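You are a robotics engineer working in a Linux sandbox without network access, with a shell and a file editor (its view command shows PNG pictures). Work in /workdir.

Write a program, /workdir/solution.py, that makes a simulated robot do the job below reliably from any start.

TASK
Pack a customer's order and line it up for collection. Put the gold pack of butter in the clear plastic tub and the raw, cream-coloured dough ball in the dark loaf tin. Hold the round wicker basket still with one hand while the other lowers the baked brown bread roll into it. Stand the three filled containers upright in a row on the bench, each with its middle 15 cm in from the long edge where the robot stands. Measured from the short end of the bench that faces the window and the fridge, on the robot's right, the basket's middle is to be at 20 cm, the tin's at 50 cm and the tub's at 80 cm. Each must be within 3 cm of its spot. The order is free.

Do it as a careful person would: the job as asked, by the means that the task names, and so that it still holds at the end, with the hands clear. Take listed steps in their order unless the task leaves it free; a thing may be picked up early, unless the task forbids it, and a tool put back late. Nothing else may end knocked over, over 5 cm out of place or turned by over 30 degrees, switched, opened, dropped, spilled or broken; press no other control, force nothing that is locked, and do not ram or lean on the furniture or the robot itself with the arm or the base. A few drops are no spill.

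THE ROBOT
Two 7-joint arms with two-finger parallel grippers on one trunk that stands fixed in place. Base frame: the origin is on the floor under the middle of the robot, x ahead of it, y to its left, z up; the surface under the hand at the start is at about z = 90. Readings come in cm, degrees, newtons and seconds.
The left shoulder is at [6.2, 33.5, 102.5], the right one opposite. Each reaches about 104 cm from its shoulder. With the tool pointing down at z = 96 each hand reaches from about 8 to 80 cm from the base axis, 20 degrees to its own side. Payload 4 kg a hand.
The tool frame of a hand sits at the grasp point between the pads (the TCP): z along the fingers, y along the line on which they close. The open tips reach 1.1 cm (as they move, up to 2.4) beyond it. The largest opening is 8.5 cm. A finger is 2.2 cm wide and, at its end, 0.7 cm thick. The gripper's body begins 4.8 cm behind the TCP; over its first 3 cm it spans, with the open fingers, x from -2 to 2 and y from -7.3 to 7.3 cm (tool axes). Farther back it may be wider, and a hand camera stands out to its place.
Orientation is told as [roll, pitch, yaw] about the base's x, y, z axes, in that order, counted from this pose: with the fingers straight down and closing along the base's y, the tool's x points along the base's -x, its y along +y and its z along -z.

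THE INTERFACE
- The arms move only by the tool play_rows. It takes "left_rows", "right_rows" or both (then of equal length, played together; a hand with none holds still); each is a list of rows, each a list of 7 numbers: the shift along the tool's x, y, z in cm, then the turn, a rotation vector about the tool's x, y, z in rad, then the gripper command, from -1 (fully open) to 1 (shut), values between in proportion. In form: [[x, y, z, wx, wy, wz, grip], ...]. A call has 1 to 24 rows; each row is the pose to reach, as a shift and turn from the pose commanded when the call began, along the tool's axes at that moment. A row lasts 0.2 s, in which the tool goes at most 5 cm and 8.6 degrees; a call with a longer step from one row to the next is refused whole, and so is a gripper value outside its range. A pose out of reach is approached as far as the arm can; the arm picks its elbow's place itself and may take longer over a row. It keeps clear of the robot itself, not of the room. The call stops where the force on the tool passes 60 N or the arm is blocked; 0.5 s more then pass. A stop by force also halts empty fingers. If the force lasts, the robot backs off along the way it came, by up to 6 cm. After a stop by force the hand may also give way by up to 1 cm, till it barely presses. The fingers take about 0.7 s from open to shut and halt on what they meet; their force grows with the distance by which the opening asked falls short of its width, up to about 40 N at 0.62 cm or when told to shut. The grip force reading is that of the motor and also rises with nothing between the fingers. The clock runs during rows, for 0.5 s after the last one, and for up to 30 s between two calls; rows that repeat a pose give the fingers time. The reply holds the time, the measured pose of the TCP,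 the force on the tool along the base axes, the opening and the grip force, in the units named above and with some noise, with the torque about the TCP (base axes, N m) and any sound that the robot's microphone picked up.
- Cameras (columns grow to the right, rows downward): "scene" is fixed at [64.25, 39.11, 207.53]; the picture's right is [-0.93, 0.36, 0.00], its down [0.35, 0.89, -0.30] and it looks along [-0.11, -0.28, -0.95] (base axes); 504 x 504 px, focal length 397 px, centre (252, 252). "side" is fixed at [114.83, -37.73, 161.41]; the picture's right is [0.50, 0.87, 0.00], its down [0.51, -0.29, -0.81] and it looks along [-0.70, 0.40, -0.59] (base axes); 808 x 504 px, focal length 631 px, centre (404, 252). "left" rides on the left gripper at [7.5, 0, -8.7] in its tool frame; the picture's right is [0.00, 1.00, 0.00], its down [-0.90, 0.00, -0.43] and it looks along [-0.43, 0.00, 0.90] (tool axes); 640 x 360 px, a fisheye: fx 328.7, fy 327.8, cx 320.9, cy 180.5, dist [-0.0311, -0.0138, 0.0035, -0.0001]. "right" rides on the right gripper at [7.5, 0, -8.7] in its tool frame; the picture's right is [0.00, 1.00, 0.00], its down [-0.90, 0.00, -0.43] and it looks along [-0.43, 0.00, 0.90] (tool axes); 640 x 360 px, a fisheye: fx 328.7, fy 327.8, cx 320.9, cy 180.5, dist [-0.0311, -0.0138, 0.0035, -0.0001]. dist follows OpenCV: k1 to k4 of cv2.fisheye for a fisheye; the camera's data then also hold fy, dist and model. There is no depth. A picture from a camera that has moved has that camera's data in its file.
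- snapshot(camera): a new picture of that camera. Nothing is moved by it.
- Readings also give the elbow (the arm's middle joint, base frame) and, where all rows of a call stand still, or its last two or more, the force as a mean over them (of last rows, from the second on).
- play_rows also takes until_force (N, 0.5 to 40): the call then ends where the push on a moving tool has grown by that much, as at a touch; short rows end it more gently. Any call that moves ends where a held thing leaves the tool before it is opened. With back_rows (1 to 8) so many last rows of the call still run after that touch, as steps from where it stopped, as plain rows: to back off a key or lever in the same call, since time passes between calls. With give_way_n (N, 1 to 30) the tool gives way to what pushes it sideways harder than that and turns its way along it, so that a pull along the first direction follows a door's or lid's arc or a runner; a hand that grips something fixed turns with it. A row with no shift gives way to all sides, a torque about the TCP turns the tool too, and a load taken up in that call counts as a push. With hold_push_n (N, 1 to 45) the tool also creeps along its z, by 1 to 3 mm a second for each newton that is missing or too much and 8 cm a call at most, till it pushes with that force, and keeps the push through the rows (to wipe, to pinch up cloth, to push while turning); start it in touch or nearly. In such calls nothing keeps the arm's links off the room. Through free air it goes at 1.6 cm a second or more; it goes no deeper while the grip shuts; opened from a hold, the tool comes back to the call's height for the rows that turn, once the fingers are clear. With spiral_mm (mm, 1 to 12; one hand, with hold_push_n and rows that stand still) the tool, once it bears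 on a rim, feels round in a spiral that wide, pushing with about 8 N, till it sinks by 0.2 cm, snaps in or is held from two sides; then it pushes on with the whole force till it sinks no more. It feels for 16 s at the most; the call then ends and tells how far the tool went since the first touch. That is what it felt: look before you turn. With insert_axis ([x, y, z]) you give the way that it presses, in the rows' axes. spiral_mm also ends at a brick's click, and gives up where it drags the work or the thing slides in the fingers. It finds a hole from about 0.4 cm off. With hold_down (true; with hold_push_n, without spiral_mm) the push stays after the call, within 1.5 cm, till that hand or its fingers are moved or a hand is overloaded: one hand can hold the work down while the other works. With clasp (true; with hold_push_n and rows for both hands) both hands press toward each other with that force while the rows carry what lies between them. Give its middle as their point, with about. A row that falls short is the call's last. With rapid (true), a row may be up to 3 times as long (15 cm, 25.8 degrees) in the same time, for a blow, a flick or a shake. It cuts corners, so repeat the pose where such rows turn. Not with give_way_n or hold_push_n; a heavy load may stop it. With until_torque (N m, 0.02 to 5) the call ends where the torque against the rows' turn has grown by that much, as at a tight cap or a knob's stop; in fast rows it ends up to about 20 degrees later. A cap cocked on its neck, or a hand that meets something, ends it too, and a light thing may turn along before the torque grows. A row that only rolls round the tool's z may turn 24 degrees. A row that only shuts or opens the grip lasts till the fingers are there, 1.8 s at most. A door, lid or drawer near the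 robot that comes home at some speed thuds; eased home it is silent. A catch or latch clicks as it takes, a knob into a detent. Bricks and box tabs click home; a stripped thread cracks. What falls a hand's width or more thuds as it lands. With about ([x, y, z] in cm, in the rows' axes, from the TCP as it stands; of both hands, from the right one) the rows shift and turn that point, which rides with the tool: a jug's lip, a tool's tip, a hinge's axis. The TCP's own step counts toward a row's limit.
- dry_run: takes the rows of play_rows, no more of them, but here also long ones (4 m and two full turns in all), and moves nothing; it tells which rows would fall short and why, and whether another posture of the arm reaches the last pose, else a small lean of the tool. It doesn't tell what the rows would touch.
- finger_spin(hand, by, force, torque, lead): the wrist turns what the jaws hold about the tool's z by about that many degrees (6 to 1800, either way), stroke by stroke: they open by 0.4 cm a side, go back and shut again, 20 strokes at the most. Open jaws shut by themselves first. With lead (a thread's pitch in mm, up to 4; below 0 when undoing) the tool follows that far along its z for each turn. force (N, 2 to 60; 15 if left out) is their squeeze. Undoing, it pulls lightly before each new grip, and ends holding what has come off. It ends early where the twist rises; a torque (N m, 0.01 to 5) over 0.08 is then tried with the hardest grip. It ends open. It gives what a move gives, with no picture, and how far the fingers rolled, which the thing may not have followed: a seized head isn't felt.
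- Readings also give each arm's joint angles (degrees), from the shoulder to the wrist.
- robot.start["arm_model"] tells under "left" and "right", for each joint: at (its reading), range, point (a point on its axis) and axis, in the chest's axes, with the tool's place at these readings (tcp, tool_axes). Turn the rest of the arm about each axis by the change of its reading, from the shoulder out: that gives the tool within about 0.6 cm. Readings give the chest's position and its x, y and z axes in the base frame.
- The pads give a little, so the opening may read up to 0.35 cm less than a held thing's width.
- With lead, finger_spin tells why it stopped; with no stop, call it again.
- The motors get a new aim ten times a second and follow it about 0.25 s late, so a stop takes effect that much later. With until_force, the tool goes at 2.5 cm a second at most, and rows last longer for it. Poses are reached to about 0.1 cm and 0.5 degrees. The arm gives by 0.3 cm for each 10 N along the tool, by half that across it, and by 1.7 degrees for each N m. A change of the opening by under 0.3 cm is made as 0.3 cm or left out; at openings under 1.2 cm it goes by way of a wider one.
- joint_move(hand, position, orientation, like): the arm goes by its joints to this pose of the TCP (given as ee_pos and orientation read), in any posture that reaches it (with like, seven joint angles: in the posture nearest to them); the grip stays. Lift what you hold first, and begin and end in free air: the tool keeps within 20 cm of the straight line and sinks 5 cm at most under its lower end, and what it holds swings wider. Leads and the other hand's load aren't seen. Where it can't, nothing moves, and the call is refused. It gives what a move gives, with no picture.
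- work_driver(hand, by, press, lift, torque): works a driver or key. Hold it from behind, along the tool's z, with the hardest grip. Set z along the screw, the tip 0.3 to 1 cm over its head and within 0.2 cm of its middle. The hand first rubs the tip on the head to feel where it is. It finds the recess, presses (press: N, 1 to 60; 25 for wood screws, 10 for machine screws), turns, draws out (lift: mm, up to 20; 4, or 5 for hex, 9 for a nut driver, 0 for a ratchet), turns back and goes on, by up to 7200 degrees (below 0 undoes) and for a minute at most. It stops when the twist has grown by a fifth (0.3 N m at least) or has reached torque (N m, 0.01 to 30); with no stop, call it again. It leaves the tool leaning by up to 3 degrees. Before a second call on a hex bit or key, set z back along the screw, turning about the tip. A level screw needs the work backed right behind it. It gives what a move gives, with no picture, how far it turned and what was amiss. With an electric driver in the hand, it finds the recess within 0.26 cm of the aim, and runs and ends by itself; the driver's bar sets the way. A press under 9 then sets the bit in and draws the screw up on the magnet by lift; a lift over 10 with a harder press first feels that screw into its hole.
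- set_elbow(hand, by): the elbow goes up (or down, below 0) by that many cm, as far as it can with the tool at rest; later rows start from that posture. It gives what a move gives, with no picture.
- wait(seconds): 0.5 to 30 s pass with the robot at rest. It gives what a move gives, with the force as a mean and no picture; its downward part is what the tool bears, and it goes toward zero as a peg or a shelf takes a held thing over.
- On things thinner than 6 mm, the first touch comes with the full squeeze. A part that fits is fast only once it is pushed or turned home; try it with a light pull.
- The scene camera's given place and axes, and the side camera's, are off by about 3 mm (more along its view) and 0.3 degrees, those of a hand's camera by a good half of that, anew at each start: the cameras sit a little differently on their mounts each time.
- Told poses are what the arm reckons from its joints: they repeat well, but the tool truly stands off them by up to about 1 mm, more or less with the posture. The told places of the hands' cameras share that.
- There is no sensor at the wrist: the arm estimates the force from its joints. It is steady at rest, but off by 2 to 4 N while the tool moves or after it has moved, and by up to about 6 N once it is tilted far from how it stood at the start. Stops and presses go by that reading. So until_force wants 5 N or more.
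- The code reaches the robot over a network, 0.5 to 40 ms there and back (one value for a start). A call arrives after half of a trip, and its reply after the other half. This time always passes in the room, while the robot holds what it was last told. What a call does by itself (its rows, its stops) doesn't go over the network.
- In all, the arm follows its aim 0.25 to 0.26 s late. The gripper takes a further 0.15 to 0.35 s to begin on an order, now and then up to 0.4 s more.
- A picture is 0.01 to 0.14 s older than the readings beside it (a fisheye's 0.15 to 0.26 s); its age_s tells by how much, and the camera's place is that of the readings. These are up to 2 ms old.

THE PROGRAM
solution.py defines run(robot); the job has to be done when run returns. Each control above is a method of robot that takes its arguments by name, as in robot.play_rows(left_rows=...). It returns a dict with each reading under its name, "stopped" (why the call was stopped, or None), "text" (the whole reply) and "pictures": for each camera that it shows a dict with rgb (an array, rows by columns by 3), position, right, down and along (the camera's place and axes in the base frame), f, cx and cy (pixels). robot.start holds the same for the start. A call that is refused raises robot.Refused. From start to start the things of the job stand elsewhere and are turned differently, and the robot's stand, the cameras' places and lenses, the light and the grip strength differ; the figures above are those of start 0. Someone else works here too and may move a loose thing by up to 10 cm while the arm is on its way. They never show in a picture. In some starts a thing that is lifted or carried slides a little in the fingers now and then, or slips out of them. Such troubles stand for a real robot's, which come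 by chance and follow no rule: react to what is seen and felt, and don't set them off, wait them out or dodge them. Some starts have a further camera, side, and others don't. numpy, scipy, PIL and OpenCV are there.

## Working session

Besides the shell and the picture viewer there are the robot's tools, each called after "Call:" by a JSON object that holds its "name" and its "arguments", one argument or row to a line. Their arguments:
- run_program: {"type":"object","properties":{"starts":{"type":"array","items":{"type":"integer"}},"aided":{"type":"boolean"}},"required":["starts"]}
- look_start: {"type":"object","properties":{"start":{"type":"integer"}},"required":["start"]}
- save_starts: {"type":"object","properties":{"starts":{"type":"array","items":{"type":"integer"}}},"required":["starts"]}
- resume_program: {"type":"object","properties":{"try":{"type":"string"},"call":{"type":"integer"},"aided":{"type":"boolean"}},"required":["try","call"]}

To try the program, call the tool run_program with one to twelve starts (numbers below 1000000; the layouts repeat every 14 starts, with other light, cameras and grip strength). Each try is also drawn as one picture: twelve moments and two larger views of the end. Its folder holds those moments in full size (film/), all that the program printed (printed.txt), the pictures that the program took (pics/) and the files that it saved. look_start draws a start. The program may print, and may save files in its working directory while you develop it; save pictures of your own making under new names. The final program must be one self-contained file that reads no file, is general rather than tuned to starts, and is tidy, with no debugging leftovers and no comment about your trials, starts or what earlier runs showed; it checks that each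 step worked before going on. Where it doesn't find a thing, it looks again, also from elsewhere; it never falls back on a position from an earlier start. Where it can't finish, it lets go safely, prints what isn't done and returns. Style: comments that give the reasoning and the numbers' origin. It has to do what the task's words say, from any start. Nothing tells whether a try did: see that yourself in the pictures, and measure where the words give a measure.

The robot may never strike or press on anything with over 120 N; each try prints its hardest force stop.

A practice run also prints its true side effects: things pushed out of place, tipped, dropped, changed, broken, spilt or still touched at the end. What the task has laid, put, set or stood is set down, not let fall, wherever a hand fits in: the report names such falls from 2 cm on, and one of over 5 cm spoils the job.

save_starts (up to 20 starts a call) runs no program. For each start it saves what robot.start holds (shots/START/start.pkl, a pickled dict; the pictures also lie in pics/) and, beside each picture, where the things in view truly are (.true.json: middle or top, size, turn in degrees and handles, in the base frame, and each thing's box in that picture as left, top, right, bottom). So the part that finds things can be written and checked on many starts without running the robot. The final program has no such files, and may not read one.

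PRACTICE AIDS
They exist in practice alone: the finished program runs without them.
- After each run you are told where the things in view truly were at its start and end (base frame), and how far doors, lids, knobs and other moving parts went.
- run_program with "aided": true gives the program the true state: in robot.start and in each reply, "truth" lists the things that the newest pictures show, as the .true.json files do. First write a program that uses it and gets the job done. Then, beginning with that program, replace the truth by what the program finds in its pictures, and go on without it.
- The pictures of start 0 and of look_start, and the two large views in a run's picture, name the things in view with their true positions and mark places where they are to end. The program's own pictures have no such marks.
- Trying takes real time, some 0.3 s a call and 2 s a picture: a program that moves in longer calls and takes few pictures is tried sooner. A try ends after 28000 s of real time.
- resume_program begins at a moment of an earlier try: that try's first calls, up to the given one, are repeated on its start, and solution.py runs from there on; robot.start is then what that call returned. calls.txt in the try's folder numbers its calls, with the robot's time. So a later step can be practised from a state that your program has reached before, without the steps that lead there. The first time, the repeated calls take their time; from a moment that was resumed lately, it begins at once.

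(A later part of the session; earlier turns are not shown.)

```bash
cd /workdir && ls -la . src dev && cat src/p0_head.py src/p1_arm.py
```

```text
.:
total 80
drwxr-xr-x  9 agent agent  4096 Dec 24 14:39 .
drwxr-xr-x 22 root  root   4096 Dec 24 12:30 ..
drwxr-xr-x  2 agent agent  4096 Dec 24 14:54 dev
drwxr-xr-x  2 agent agent  4096 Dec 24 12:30 pics
drwxr-xr-x 26 agent agent  4096 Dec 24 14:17 runs
drwxr-xr-x 62 agent agent  4096 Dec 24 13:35 shots
-rw-r--r--  1 agent agent 44269 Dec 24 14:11 solution.py
drwxr-xr-x  2 agent agent  4096 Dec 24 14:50 src
drwxr-xr-x  3 agent agent  4096 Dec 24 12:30 start0
drwxr-xr-x  2 agent agent  4096 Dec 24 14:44 tmp

dev:
total 128
drwxr-xr-x 2 agent agent 4096 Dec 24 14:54 .
drwxr-xr-x 9 agent agent 4096 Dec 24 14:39 ..
-rw-r--r-- 1 agent agent 3888 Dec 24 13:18 base.py
-rw-r--r-- 1 agent agent 1445 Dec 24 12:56 cam.py
-rw-r--r-- 1 agent agent  696 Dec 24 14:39 data.py
-rw-r--r-- 1 agent agent 1225 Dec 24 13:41 dbg1.py
-rw-r--r-- 1 agent agent  887 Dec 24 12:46 e1.py
-rw-r--r-- 1 agent agent 1503 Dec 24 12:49 e2.py
-rw-r--r-- 1 agent agent  925 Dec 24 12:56 e3.py
-rw-r--r-- 1 agent agent 2377 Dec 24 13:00 e4.py
-rw-r--r-- 1 agent agent 1810 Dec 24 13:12 e5.py
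-rw-r--r-- 1 agent agent 2261 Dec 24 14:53 ev.py
-rw-r--r-- 1 agent agent  790 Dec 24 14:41 f1.py
-rw-r--r-- 1 agent agent 1086 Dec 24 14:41 f2.py
-rw-r--r-- 1 agent agent  678 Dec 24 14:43 f3.py
-rw-r--r-- 1 agent agent  638 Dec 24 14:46 f4.py
-rw-r--r-- 1 agent agent 1466 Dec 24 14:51 f5.py
-rw-r--r-- 1 agent agent 5054 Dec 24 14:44 fit0.py
-rw-r--r-- 1 agent agent 1289 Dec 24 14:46 fit1.py
-rw-r--r-- 1 agent agent 1014 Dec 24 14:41 lib.py
-rw-r--r-- 1 agent agent  943 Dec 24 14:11 log.py
-rw-r--r-- 1 agent agent  441 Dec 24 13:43 mk.sh
-rw-r--r-- 1 agent agent  602 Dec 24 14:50 ov.py
-rw-r--r-- 1 agent agent 2472 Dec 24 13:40 plan_test.py
-rw-r--r-- 1 agent agent 1119 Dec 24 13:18 s1.py
-rw-r--r-- 1 agent agent 2846 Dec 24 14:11 stub.py
-rw-r--r-- 1 agent agent 1335 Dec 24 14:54 t1.py
-rw-r--r-- 1 agent agent  586 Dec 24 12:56 v1.py
-rw-r--r-- 1 agent agent  396 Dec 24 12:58 v2.py
-rw-r--r-- 1 agent agent  579 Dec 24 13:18 v3.py
-rw-r--r-- 1 agent agent 1164 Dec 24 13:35 v4.py

src:
total 72
drwxr-xr-x 2 agent agent  4096 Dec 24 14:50 .
drwxr-xr-x 9 agent agent  4096 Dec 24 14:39 ..
-rw-r--r-- 1 agent agent  7585 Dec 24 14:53 p0_head.py
-rw-r--r-- 1 agent agent 10933 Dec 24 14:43 p1_arm.py
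-rw-r--r-- 1 agent agent 16975 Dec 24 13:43 p2_plan.py
-rw-r--r-- 1 agent agent  3065 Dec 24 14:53 p3a_view.py
-rw-r--r-- 1 agent agent  8381 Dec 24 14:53 p3b_match.py
-rw-r--r-- 1 agent agent  5536 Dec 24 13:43 p4_job.py
"""Pack an order (butter in the tub, dough in the tin, roll in the basket) and line it up.

The program goes round one loop: look at the bench, plan the next step that is possible with room
to spare, look at its things from close by, do the step, and look again. No step relies on an
earlier one having worked, so a thing that was moved or has slipped is simply dealt with anew.

Lengths are in cm, angles in degrees, forces in N, places in the robot's base frame.
"""
from dataclasses import dataclass, replace
from functools import cache
from typing import Callable

import cv2
import numpy as np
from scipy import ndimage
from scipy.spatial.distance import cdist
from scipy.spatial.transform import Rotation

# ------------------------------------------------------------------------------------------------
# The job and its things
# ------------------------------------------------------------------------------------------------

BENCH_Z = 90.0                                          # from the robot's description
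CONTENT = {"basket": "roll", "tin": "dough", "tub": "butter"}
FROM_END = {"basket": 20.0, "tin": 50.0, "tub": 80.0}   # from the task
FROM_EDGE = 15.0                                        # from the task
ON_SPOT = 1.6       # the task allows 3 cm; the rest is left for errors of the cameras
FLOOR = 0.7         # thickness of a container's bottom
CLUTTER_TOP = BENCH_Z + 4.7     # other things on the bench are taken to be as tall as a rolling pin
UP = np.array([0.0, 0.0, 1.0])


@dataclass(frozen=True)
class Shape:
    """A thing's measured body: a rectangle with rounded corners, drawn up to its height."""
    half: tuple         # half length and half width
    corner: float       # radius of the corners
    height: float
    wall: float = 0.0   # containers: thickness at the rim
    flare: float = 0.0  # containers: slope of the wall
    pinch: float = 0.0  # containers: lean of the fingers at which it hangs level from its rim
    squeeze: float = 0.0    # contents: the opening that is asked for to hold it
    dome: float = 0.0       # contents: radius by which the upper edge is rounded


SHAPES = {
    "basket": Shape((8.8, 8.8), 8.8, 6.3, wall=0.8, flare=15, pinch=15),
    # The tin's rolled rim is a hinge between the pads; it stops sagging where the outer
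    # fingertip meets the wall, some 10 degrees beyond the wall's own slope.
    "tin": Shape((12.5, 6.5), 1.5, 7.0, wall=1.0, flare=13, pinch=22),
    "tub": Shape((8.8, 8.1), 3.0, 10.0, wall=1.7, flare=8, pinch=8),
    # 0.4 cm less than its width gives about 20 N, eight times its weight.
    "butter": Shape((5.0, 3.1), 0.2, 4.0, squeeze=5.8),
    "butter on its side": Shape((5.0, 2.0), 0.2, 6.2, squeeze=3.6),     # as it may land if it slips
    "butter on its end": Shape((3.1, 2.0), 0.2, 10.0, squeeze=3.6),
    # These openings stay under the 7 N that dent soft food. Dough yields, so it needs more.
    "roll": Shape((4.45, 4.45), 4.45, 5.4, squeeze=6.6, dome=3.0),
    "dough": Shape((4.7, 4.2), 4.2, 4.8, squeeze=6.0, dome=2.5),
}
SOFT = ("roll", "dough")


def heading(angle):
    """Unit vectors in the bench's plane, as (..., 3)."""
    angle = np.radians(angle)
    return np.stack([np.cos(angle), np.sin(angle), np.zeros_like(angle)], -1)


def turn(axis, angle):
    """Rotation matrices about unit axes."""
    return Rotation.from_rotvec(np.radians(angle)[..., None] * np.asarray(axis)).as_matrix()


def wrap(angle, period=360.0):
    return (angle + period / 2) % period - period / 2


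def rounded_box(x, y, half, corner):
    """Signed distance to a rounded rectangle round the origin, negative inside."""
    dx, dy = np.abs(x) - half[0] + corner, np.abs(y) - half[1] + corner
    outside = np.hypot(np.maximum(dx, 0), np.maximum(dy, 0))
    return outside + np.minimum(np.maximum(dx, dy), 0) - corner


def evenly(loop, count):
    """So many rows at even distances along a closed line; its first two columns are x and y."""
    loop = np.vstack([loop, loop[:1]])
    along = np.r_[0, np.cumsum(np.linalg.norm(np.diff(loop[:, :2], axis=0), axis=1))]
    at = np.linspace(0, along[-1], count, endpoint=False)
    return np.stack([np.interp(at, along, column) for column in loop.T], -1)


def outline(half, corner, spacing):
    """Evenly spaced points on a rounded rectangle and their outward normals."""
    normals = heading(np.concatenate([np.linspace(a, a + 90, 24) for a in (0, 90, 180, 270)]))[:, :2]
    signs = np.repeat([[1, 1], [-1, 1], [-1, -1], [1, -1]], 24, axis=0)
    points = signs * (np.array(half) - corner) + corner * normals
    length = 4 * sum(half) - (8 - 2 * np.pi) * corner
    even = evenly(np.hstack([points, normals]), max(8, round(length / spacing)))
    return even[:, :2], even[:, 2:]


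def slab(side, above):
    """Distance to an upright body, from the distances beside it and above it."""
    return (np.hypot(np.maximum(side, 0), np.maximum(above, 0))
            + np.minimum(np.maximum(side, above), 0))


@dataclass(frozen=True)
class Thing:
    name: str
    x: float
    y: float
    yaw: float = 0.0            # direction of its length
    foot: float = BENCH_Z
    stance: str = ""            # where it doesn't lie as usual

    @property
    def shape(self):
        return SHAPES[self.name + self.stance]

    @property
    def base(self):
        return np.array([self.x, self.y, self.foot])

    @property
    def axes(self):
        return turn(UP, self.yaw)

    def apart(self, other):
        return float(np.hypot(self.x - other.x, self.y - other.y))

    def beside(self, points):
        """Distance of points from its outline as seen from above."""
        local = (points - self.base) @ self.axes
        return rounded_box(local[..., 0], local[..., 1], self.shape.half, self.shape.corner)

    def distance(self, points):
        """Distance of points from its body; a container counts as its wall alone."""
        shape, side, up = self.shape, self.beside(points), points[..., 2] - self.foot
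        if not shape.wall:
            return slab(side + shape.dome, up - shape.height + shape.dome) - shape.dome
        sin, cos = np.sin(np.radians(shape.flare)), np.cos(np.radians(shape.flare))
        side, up = side + shape.wall / 2, up - shape.height + shape.wall / 2
        return np.hypot(side * cos - up * sin, np.maximum(side * sin + up * cos, 0)) - shape.wall / 2

    def hull(self):
        """Points round its bottom, its middle and its top."""
        shape = self.shape
        points, normals = outline(shape.half, shape.corner, 2.0)
        taper = np.tan(np.radians(shape.flare)) * shape.height
        rings = [np.c_[points - inset * normals, np.full(len(points), part * shape.height)]
                 for part, inset in ((0, taper), (0.5, taper / 2), (1, shape.dome * 0.7))]
        return np.vstack(rings) @ self.axes.T + self.base

    def holds(self, item):
        return self.beside(item.base) < -3.0    # a content's least half width


@dataclass(frozen=True)
class Bench:
    corner: np.ndarray      # the near corner on the robot's right
    yaw: float              # direction from the near edge into the bench

    def inside(self, points):
        """How far points lie inside the two edges that are within the robot's reach."""
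        return ((points - self.corner) @ turn(UP, self.yaw))[..., :2].min(-1)

    def spot(self, name):
        x, y, _ = self.corner + turn(UP, self.yaw) @ [FROM_EDGE, FROM_END[name], 0]
        return Thing(name, x, y, self.yaw)


class Setback(Exception):
    """A step can't go on as planned; the bench has to be looked at again."""


# ------------------------------------------------------------------------------------------------
# The arms
# ------------------------------------------------------------------------------------------------

WIDEST = 8.5                                    # the gripper's largest opening
UPPER_ARM, FOREARM, HAND = 42.1, 31.4, 30.9     # joint to joint in the robot's arm model
STRAIGHT_DOWN = np.diag([-1.0, 1.0, -1.0])      # the tool's axes at orientation [0, 0, 0]
TRAVEL_Z = BENCH_Z + 16.0       # the fingertips then pass 3.5 cm over the tub, the tallest thing
PADS = 12                       # the first so many of hand_balls() are the finger pads


@dataclass(frozen=True)
class Pose:
    """Place (..., 3) and axes (..., 3, 3) of a tool; one pose or an array of them."""
    at: np.ndarray
    axes: np.ndarray

    def __getitem__(self, index):
        return Pose(self.at[index], self.axes[index])

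    def __len__(self):
        return len(self.at)

    def raised(self, by):
        return Pose(self.at + np.asarray(by)[..., None] * UP, self.axes)

    def backed(self, by):
        return Pose(self.at - np.asarray(by)[..., None] * self.axes[..., 2], self.axes)

    def hover(self):
        """Drawn back along the fingers to the travelling height, and far enough for an overview."""
        return self.backed(np.maximum(13.0, (self.at[..., 2] - TRAVEL_Z) / self.axes[..., 2, 2]))

    def carried(self, start, end):
        """The pose that keeps its hold on a thing which goes from start to end."""
        spin = end.axes @ start.axes.T
        return Pose(end.base + (self.at - start.base) @ spin.T, spin @ self.axes)

    def points(self, local):
        return self.at[..., None, :] + local @ np.swapaxes(self.axes, -1, -2)

    def local(self, points):
        return (points - self.at) @ self.axes


def stacked(poses):
    return Pose(np.stack([pose.at for pose in poses]), np.stack([pose.axes for pose in poses]))


def pitched(yaw, pitch):
    """Tool axes with both fingers equally high; a positive pitch lowers the camera's side."""
    return turn(UP, yaw) @ turn([0, 1, 0], -np.asarray(pitch)) @ STRAIGHT_DOWN


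def tip_reach(opening):
    """How far the fingertips stand beyond the TCP: they swing on 5.7 cm links, 1.1 to 2.4 cm."""
    return np.sqrt(5.7 ** 2 - (opening / 2 - 0.6) ** 2) - 3.27


def hand_balls(opening):
    """Balls (middles, radii) that cover the hand, in tool axes; measured from its outline."""
    tip, pad = tip_reach(opening), opening / 2 + 0.6
    knuckle = np.array([pad + 1.4, tip - 4.7])
    crank = np.array([5.4 + 0.08 * opening, -6.3 - 0.27 * opening])
    sides = (-1, 1)
    balls = [(0.5 * a, b * pad, tip - z, 0.65) for a in sides for b in sides for z in (0.6, 1.8, 3.0)]
    for y, z in np.linspace(knuckle, crank, 3):
        balls += [(0.8 * a, b * y, z, 1.05) for a in sides for b in sides]
    for b in sides:
        balls += [(0, 1.5 * b, -6.8, 2.0),          # palm
                  (7.9, 0.8 * b, -9.7, 1.95),       # camera
                  (5.8, 2.4 * b, -16.5, 2.4),       # housing on the wrist
                  (-4.4, 0, -10.2 + b, 1.75)]       # box opposite the camera
    balls += [(5, 0, -11.5, 1.5), (0, 0, -12, 3.9)] + [(0, 0, z, 4.8) for z in (-17, -22, -27, -31)]
    balls = np.array(balls, float)
    return balls[:, :3], balls[:, 3]


class Arm:
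    """One arm: what it reaches, and its moves in the base frame."""

    def __init__(self, robot, name):
        self.robot, self.name = robot, name
        self.side = 1 if name == "left" else -1
        joints = robot.start["arm_model"][name]["point"]
        self.shoulder = np.array([*joints[0][:2], joints[1][2]]) + robot.start["chest position"]
        self.reply = robot.start
        self.asked = WIDEST
        # At rest the hand is by its shoulder, out of the other's way, and looks over the bench.
        self.rest = Pose(self.shoulder + [24.0, self.side * 4.0, 19.0], pitched(self.side * 35.0, 0))

    def read(self, key):
        return self.reply[f"{self.name}_{key}"]

    @property
    def pose(self):
        axes = Rotation.from_euler("xyz", self.read("orientation"), degrees=True).as_matrix()
        return Pose(np.array(self.read("ee_pos"), float), axes @ STRAIGHT_DOWN)

    def posture(self, pose):
        """With the elbow up: the wrist's bearing and distance, the forearm's direction, and the
        last joint's twist, counted from the gap in its range."""
        reach = pose.at - HAND * pose.axes[..., 2] - self.shoulder
        far = np.linalg.norm(reach, axis=-1)
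        bearing = np.degrees(np.arctan2(reach[..., 1], reach[..., 0]))
        cosine = (far ** 2 + FOREARM ** 2 - UPPER_ARM ** 2) / (2 * far * FOREARM)
        rise = (np.arcsin(reach[..., 2] / far) - np.arccos(np.clip(cosine, -1, 1)))[..., None]
        forearm = np.cos(rise) * heading(bearing) + np.sin(rise) * UP
        hinge = np.cross(forearm, pose.axes[..., 2])
        twist = np.arctan2(-(hinge * pose.axes[..., 0]).sum(-1), (hinge * pose.axes[..., 1]).sum(-1))
        return bearing, far, forearm, self.side * np.degrees(twist) % 360

    def slack(self, pose):
        """Room to the ends of the joints' ranges, as cm at the tool; negative is out of reach.

        The elbow is straight at 73.5 cm and folded at 24 cm, the wrist bends by 117 degrees and
        the last joint stops 5 degrees short of its gap. A margin is kept from each."""
        _, far, forearm, twist = self.posture(pose)
        bend = np.degrees(np.arccos(np.clip((forearm * pose.axes[..., 2]).sum(-1), -1, 1)))
        return np.min([72.0 - far, far - 28.0, (112 - bend) / 3, (bend - 20) / 3,
                       (160 - np.abs(twist - 180)) / 4], axis=0)

    def balls(self, pose, opening, elbow=None):
        """Balls that cover the hand, the forearm and the upper arm at one pose."""
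        middles, radii = hand_balls(opening)
        wrist = pose.at - HAND * pose.axes[:, 2]
        elbow = wrist - FOREARM * self.posture(pose)[2] if elbow is None else elbow
        links = np.vstack([np.linspace(wrist, elbow, 6), np.linspace(elbow, self.shoulder, 7)])
        return np.vstack([pose.points(middles), links]), np.r_[radii, np.full(len(links), 7.0)]

    def yaw_and_lean(self, pose):
        """Split the tool's axes into a yaw, taken the way round that the last joint can go, and a
        lean (rotation vector) that follows it."""
        along = pose.axes[:, 2]
        axis = np.cross(-UP, along)
        lean = axis / max(np.linalg.norm(axis), 1e-9) * np.arccos(np.clip(-along[2], -1, 1))
        across = Rotation.from_rotvec(-lean).apply(pose.axes[:, 1])
        bearing, _, _, twist = self.posture(pose)
        about = bearing + self.side * twist
        return about + wrap(np.degrees(np.arctan2(-across[0], across[1])) - about), lean

    def between(self, start, end, level=False, via=None, step=3.5):
        """Poses from start to end in steps that a row may take. With level, the lean turns along
        with the yaw, so that a held thing stays as level as it was."""
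        (yaw0, lean0), (yaw1, lean1) = self.yaw_and_lean(start), self.yaw_and_lean(end)
        if level:
            lean0, lean1 = turn(UP, -yaw0) @ lean0, turn(UP, -yaw1) @ lean1
        corners = np.array([start.at, (start.at + end.at) / 2 if via is None else via, end.at])
        along = np.r_[0, np.cumsum(np.linalg.norm(np.diff(corners, axis=0), axis=1) + 1e-6)]
        angle = abs(yaw1 - yaw0) + np.degrees(np.linalg.norm(lean1 - lean0))
        count = int(max(along[-1] / step, angle / 7.0)) + 1     # a row may turn by 8.6 degrees
        part = np.arange(1, count + 1) / count
        at = np.stack([np.interp(part * along[-1], along, column) for column in corners.T], -1)
        yaws = turn(UP, yaw0 + part * (yaw1 - yaw0))
        leans = Rotation.from_rotvec(lean0 + part[:, None] * (lean1 - lean0)).as_matrix()
        return Pose(at, (yaws @ leans if level else leans @ yaws) @ STRAIGHT_DOWN)

    def play(self, steps, **options):
        """Play rows of (shift, turn); the reason comes back if the call was stopped."""
        grip = 1 - 2 * self.asked / WIDEST
        rows = [[*map(float, step), grip] for step in steps]
        self.reply = self.robot.play_rows(**{f"{self.name}_rows": rows}, **options)
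        return self.reply["stopped"]

    def follow(self, path, **options):
        for first in range(0, len(path), 24):       # a call takes 24 rows
            now, part = self.pose, path[first:first + 24]
            turns = Rotation.from_matrix(now.axes.T @ part.axes).as_rotvec()
            steps = np.c_[now.local(part.at), turns]
            # Where the arm fell short, the way on from there is longer than a row may be.
            if np.linalg.norm(steps[0, :3]) > 4.9 or np.linalg.norm(steps[0, 3:]) > 0.148:
                return "the arm fell short"
            stopped = self.play(steps, **options)
            if stopped:
                return stopped
        return None

    def move(self, end, level=False, via=None, step=3.5):
        """Go to a pose through free air, and make sure of being there."""
        for _ in range(3):
            stopped = self.follow(self.between(self.pose, end, level, via, step))
            if stopped and stopped != "the arm fell short":
                raise Setback(stopped)
            via, now = None, self.pose
            askew = np.degrees(Rotation.from_matrix(now.axes.T @ end.axes).magnitude())
            if np.linalg.norm(now.at - end.at) < 0.8 and askew < 2.5:
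                return
        raise Setback(f"the {self.name} hand doesn't get to its pose")

    def feel(self, end, force):
        """Go straight to a pose until something pushes back; gives the distance left to go."""
        stopped = self.follow(self.between(self.pose, end, step=0.9), until_force=force)
        if stopped and "left the tool" in stopped:
            raise Setback(stopped)
        return float(np.linalg.norm(self.pose.at - end.at))

    def grip(self, opening, keep_tips=False):
        """Set the fingers and give them time. With keep_tips the hand draws back by as much as
        the closing fingers lengthen, so that they don't press their thing into the bench."""
        back = tip_reach(opening) - tip_reach(self.asked) if keep_tips else 0.0
        self.asked = opening
        self.play([[0, 0, -back * part, 0, 0, 0] for part in (0.3, 0.7, 1, 1, 1, 1)])
        return self.read("opening")

    def withdraw(self):
        """Draw the empty hand back along its fingers, up to the travelling height."""
        now = self.pose
        if now.at[2] < TRAVEL_Z - 1:
            back = now.backed((now.at[2] - TRAVEL_Z) / now.axes[2, 2])
            self.follow(self.between(now, back, step=2.0))

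    def travel(self, end, opening=WIDEST):
        """Take the empty hand over everything on the bench to a pose that is as high."""
        self.withdraw()
        self.asked = opening
        self.move(end)
```

```bash
cd /workdir && cat src/p3a_view.py src/p3b_match.py
```

```text
# ------------------------------------------------------------------------------------------------
# Pictures
# ------------------------------------------------------------------------------------------------

# Logarithms of R, G and B are mixed into lightness, redness and yellowness. Exposure and colour
# cast then only add a constant, which is taken off by counting from the bench's own colour.
TONES = np.array([[1 / 3, 1 / 3, 1 / 3], [1, -1, 0], [0, 1, -1]], np.float32).T
FISHEYE_RADIUS = 335    # px; beyond it the picture is black


def grid(xs, ys, z):
    x, y = np.meshgrid(xs, ys, indexing="ij")
    return np.stack([x, y, np.full_like(x, z)], -1)


class View:
    """One picture, to be read at places in the room. The given balls hide what is behind them."""

    def __init__(self, picture, balls):
        self.camera = picture
        self.eye = np.array(picture["position"], float)
        self.axes = np.array([picture[key] for key in ("right", "down", "along")], float).T
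        clear = np.ones(picture["rgb"].shape[:2], np.float32)
        if "dist" in picture:
            v, u = np.indices(clear.shape)
            clear[np.hypot(u - picture["cx"], v - picture["cy"]) > FISHEYE_RADIUS] = 0
        middles, radii = balls
        ahead = (middles - self.eye) @ self.axes[:, 2] > radii
        sizes = 1.3 * radii[ahead] / self.pixel_size(middles[ahead]) + 4
        for (u, v), size in zip(self.pixels(middles[ahead]).clip(-9999, 9999), sizes):
            cv2.circle(clear, (round(u), round(v)), round(size), 0, -1)
        # The 8 keeps the grain of dark pixels from growing in the logarithm.
        self.layers = np.dstack([np.log(picture["rgb"].astype(np.float32) + 8) @ TONES, clear])
        tones, seen = self.read(grid(np.arange(38.0, 90), np.arange(-48.0, 48), BENCH_Z))
        if seen.any():
            wood = seen & (tones[0] > np.percentile(tones[0, seen], 80) - 0.5)
            self.layers[..., :3] -= np.median(tones[:, wood], axis=1)

    def pixel_size(self, points):
        return np.linalg.norm(points - self.eye, axis=-1) / self.camera["f"]

    def pixels(self, points):
        camera, rays = self.camera, (points - self.eye) @ self.axes
        if "dist" in camera:
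            off = np.maximum(np.hypot(rays[..., 0], rays[..., 1]), 1e-9)
            angle = np.minimum(np.arctan2(off, rays[..., 2]), 1.5)
            scale = angle * np.polyval([*camera["dist"][::-1], 1], angle ** 2) / off
        else:
            scale = 1 / np.maximum(rays[..., 2], 1e-3)
        focal = [camera["f"], camera.get("fy", camera["f"])]
        return rays[..., :2] * scale[..., None] * focal + [camera["cx"], camera["cy"]]

    def read(self, points, blur=0.0):
        """The tones at points (rows, columns, 3), blurred by so many pixels, and which are seen."""
        layers = cv2.GaussianBlur(self.layers, (0, 0), blur) if blur > 0.5 else self.layers
        values = cv2.remap(layers, self.pixels(points).astype(np.float32), None, cv2.INTER_LINEAR)
        return np.moveaxis(values[..., :3], -1, 0), values[..., 3] > 0.97


@dataclass(frozen=True)
class Look:
    """How a thing shows in a picture."""
    sign: Callable      # of lightness, redness and yellowness; higher on the thing than round it
    faint: float        # a step of this size in the sign counts as half of a sure edge
    least: float        # the sign just inside its outline is at least this
    period: float = 0   # the turn after which it looks the same; 0 for round things
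    band: float = 0     # where only its rim stands out: the rim's width


# Where a sign is capped, more would only bring out the thing's own print and shading.
LOOKS = {
    "tin": Look(lambda light, red, yellow: np.minimum(-0.5 * light - 2 * yellow, 0.75), 0.2, 0.3, 180),
    "butter": Look(lambda light, red, yellow: np.minimum(yellow, 0.6), 0.2, 0.15, 180),
    "roll": Look(lambda light, red, yellow: 3 * red - 0.3 * light, 0.1, 0.1),
    # Lighter than wood, and more yellow for its redness than wood or flour are.
    "dough": Look(lambda light, red, yellow: light - 3 * red + 1.3 * yellow, 0.1, -0.2, 180),
    "basket": Look(lambda light, red, yellow: light, 0.05, -9, band=0.75),
    # The clear lip draws whatever is behind it toward a light grey.
    "tub": Look(lambda light, red, yellow: -np.hypot(0.6 * (light + 0.1), red + yellow + 0.5),
                0.03, -9, 180, band=1.45),
}


@cache
def body(name):
    """Points whose outline is what the cameras see of a thing, in its own axes."""
    shape = SHAPES[name]
    if name == "basket":
        rings = [(6.1, (8.95, 8.95), 8.95)]
    elif name == "tub":
        rings = [(9.85, (8.75, 8.1), 3.7)]
    elif name == "tin":
        rings = [(0.0, (9.6, 3.6), 1.0), (6.7, (12.55, 6.55), 1.7)]
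    elif name in SOFT:          # a dome that is widest 1.3 cm up
        rings = [(1.3 + np.sin(a) * (shape.height - 1.0 if a > 0 else 1.3),
                  np.cos(a) * np.array(shape.half), np.cos(a) * shape.corner)
                 for a in np.radians([-60, -30, 0, 15, 30, 45, 60, 75])]
    else:
        rings = [(z, shape.half, shape.corner) for z in (0.15, shape.height - 0.15)]
    return np.vstack([np.c_[points, np.full(len(points), z)] for z, half, corner in rings
                      for points in [outline(half, corner, 0.5)[0]]])


def contour_height(thing):
    return thing.foot + (body(thing.name)[-1, 2] if thing.name in CONTENT else thing.shape.height / 2)


def contour(thing, eye, count):
    """Evenly spaced points on a thing's outline as seen from eye, and their outward normals."""
    z = contour_height(thing)
    rays = body(thing.name + thing.stance) @ thing.axes.T + thing.base - eye
    flat = eye + rays * ((z - eye[2]) / rays[:, 2:])
    loop = flat[cv2.convexHull(flat[:, :2].astype(np.float32), returnPoints=False).ravel()]
    points = evenly(loop, count)
    normals = np.cross(np.roll(points, -1, 0) - np.roll(points, 1, 0), UP)
    return points, normals / np.linalg.norm(normals, axis=1, keepdims=True)


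def slope(values, width, axis=-1):
    """The height of the step down at each place, for steps that are blurred by about width."""
    orders = [int(n == axis % values.ndim) for n in range(values.ndim)]
    return -2.5 * np.ravel(width)[-1] * ndimage.gaussian_filter(values, width, order=orders)


def weight(view, points):
    return view.pixel_size(points) ** -0.5      # a nearer picture tells more


SPACING = 0.08
ACROSS = np.arange(-50, 41) * SPACING   # where a picture is read across an outline


def crossings(view, thing):
    """Lines across a thing's outline: how each moves with the thing, how sure an edge is along it,
    the sign along it, and what of it is seen."""
    look = LOOKS[thing.name]
    points, normals = contour(thing, view.eye, 240)
    tones, seen = view.read(points[:, None] + ACROSS[:, None] * normals[:, None])
    # Each three neighbouring lines are merged, against the grain of the picture.
    sign = look.sign(*tones).reshape(80, 3, -1).mean(1)
    # The blur grows with the distance, as the error of a camera's calibration does.
    width = (0.1 + 0.002 * np.linalg.norm(thing.base - view.eye)) / SPACING
    seen = ndimage.minimum_filter1d(seen.reshape(80, 3, -1).all(1), 1 + 2 * round(1.5 * width))
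    step = slope(sign, (0, width))
    # A bold edge counts little more than a faint one, so that a whole faint outline beats a part
    # of some other thing's.
    sure = seen * step / (np.abs(step) + look.faint)
    if look.band:
        sure = (sure - ndimage.shift(sure, (0, round(look.band / SPACING)), order=0)) / 2
    points, normals = points[1::3], normals[1::3]
    moves = np.c_[normals[:, :2], np.radians(np.cross(points - thing.base, normals)[:, 2])]
    return moves, sure, sign, seen


@dataclass(frozen=True)
class Match:
    thing: Thing
    sure: float     # mean sureness of its outline, where that is seen
    seen: float     # the largest part of its outline that one picture shows
    sign: float     # the mean sign just inside its outline


def fit(views, thing):
    """Shift and turn a thing until its outline lies on the edges in the pictures."""
    twist = {"roll": 0, "basket": 0, "dough": 12}.get(thing.name, 5)
    for scale in (1.0, 0.4, 0.15):
        shifts, turns = np.linspace(-1.4, 1.4, 15), np.unique(np.linspace(-twist, twist, 7))
        trials = scale * np.stack(np.meshgrid(shifts, shifts, turns), -1).reshape(-1, 3)
        sums, shown, weights, signs = np.zeros(len(trials)), [], [], []
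        for view in views:
            moves, sure, sign, seen = crossings(view, thing)
            shown.append(seen[:, ACROSS == 0].mean())
            weights.append(weight(view, thing.base) * shown[-1] + 1e-9)
            inside = (-1.2 < ACROSS) & (ACROSS < -0.4) & seen
            signs.append(sign[inside].mean() if inside.any() else 0.0)
            if shown[-1]:
                at = np.clip((trials @ moves.T - ACROSS[0]) / SPACING, 0, len(ACROSS) - 1.001)
                line, index = np.arange(len(moves)), at.astype(int)
                sure = sure[line, index] + (at - index) * np.diff(sure)[line, index]
                sums += weight(view, thing.base) * sure.mean(1)
        # Along a side whose ends aren't seen nothing tells its place, and it stays where it is.
        best = np.argmax(sums / sum(weights) - 0.015 * np.hypot(trials[:, 0], trials[:, 1]))
        dx, dy, dyaw = trials[best]
        thing = replace(thing, x=thing.x + dx, y=thing.y + dy, yaw=thing.yaw + dyaw)
    return Match(thing, sums[best] / sum(weights), max(shown), np.average(signs, weights=weights))


def guesses(views, thing, low, high, count):
    """The likeliest poses of a thing with its middle between two corners, to about a cm."""
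    look, cell = LOOKS[thing.name], 0.4
    rim = round((np.hypot(*thing.shape.half) + 1) / cell)
    xs, ys = (np.arange(a - rim * cell, b + rim * cell, cell) for a, b in zip(low, high))
    points = grid(xs, ys, contour_height(thing))
    edges, weights = np.zeros((len(xs), len(ys), 2)), np.zeros((len(xs), len(ys), 1))
    for view in views:
        tones, seen = view.read(points, blur=0.4 * cell / view.pixel_size(points).min())
        width = 0.8 if look.band else 1.3
        step = np.stack([slope(look.sign(*tones), (width, width), axis) for axis in (0, 1)], -1)
        part = (ndimage.minimum_filter(seen, 5) * weight(view, points))[..., None]
        edges += part * step / (np.linalg.norm(step, axis=-1, keepdims=True) + look.faint)
        weights += part
    edges = (edges / np.maximum(weights, 1e-6)).astype(np.float32)
    yaws = np.arange(0, look.period, 30 / max(thing.shape.half) * 2) if look.period else [0.0]
    scores = []
    for yaw in yaws:
        spots, normals = contour(replace(thing, x=0, y=0, yaw=yaw), 1e4 * UP, 400)
        pattern = np.zeros((2 * rim + 1, 2 * rim + 1, 2), np.float32)
        for inset, sense in [(0, 1), (look.band, -1)] if look.band else [(0, 1)]:
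            cells = np.round((spots - inset * normals)[:, :2] / cell).astype(int) + rim
            np.add.at(pattern, tuple(cells.T), sense * normals[:, :2])
        scores.append(cv2.matchTemplate(edges, pattern, cv2.TM_CCORR))
    best = np.max(scores, axis=0)
    peaks = np.argwhere(best == ndimage.maximum_filter(best, 11))
    peaks = peaks[np.argsort(-best[tuple(peaks.T)])[:count]]
    return [replace(thing, x=xs[i + rim], y=ys[k + rim], yaw=yaws[np.argmax([s[i, k] for s in scores])])
            for i, k in peaks]
```

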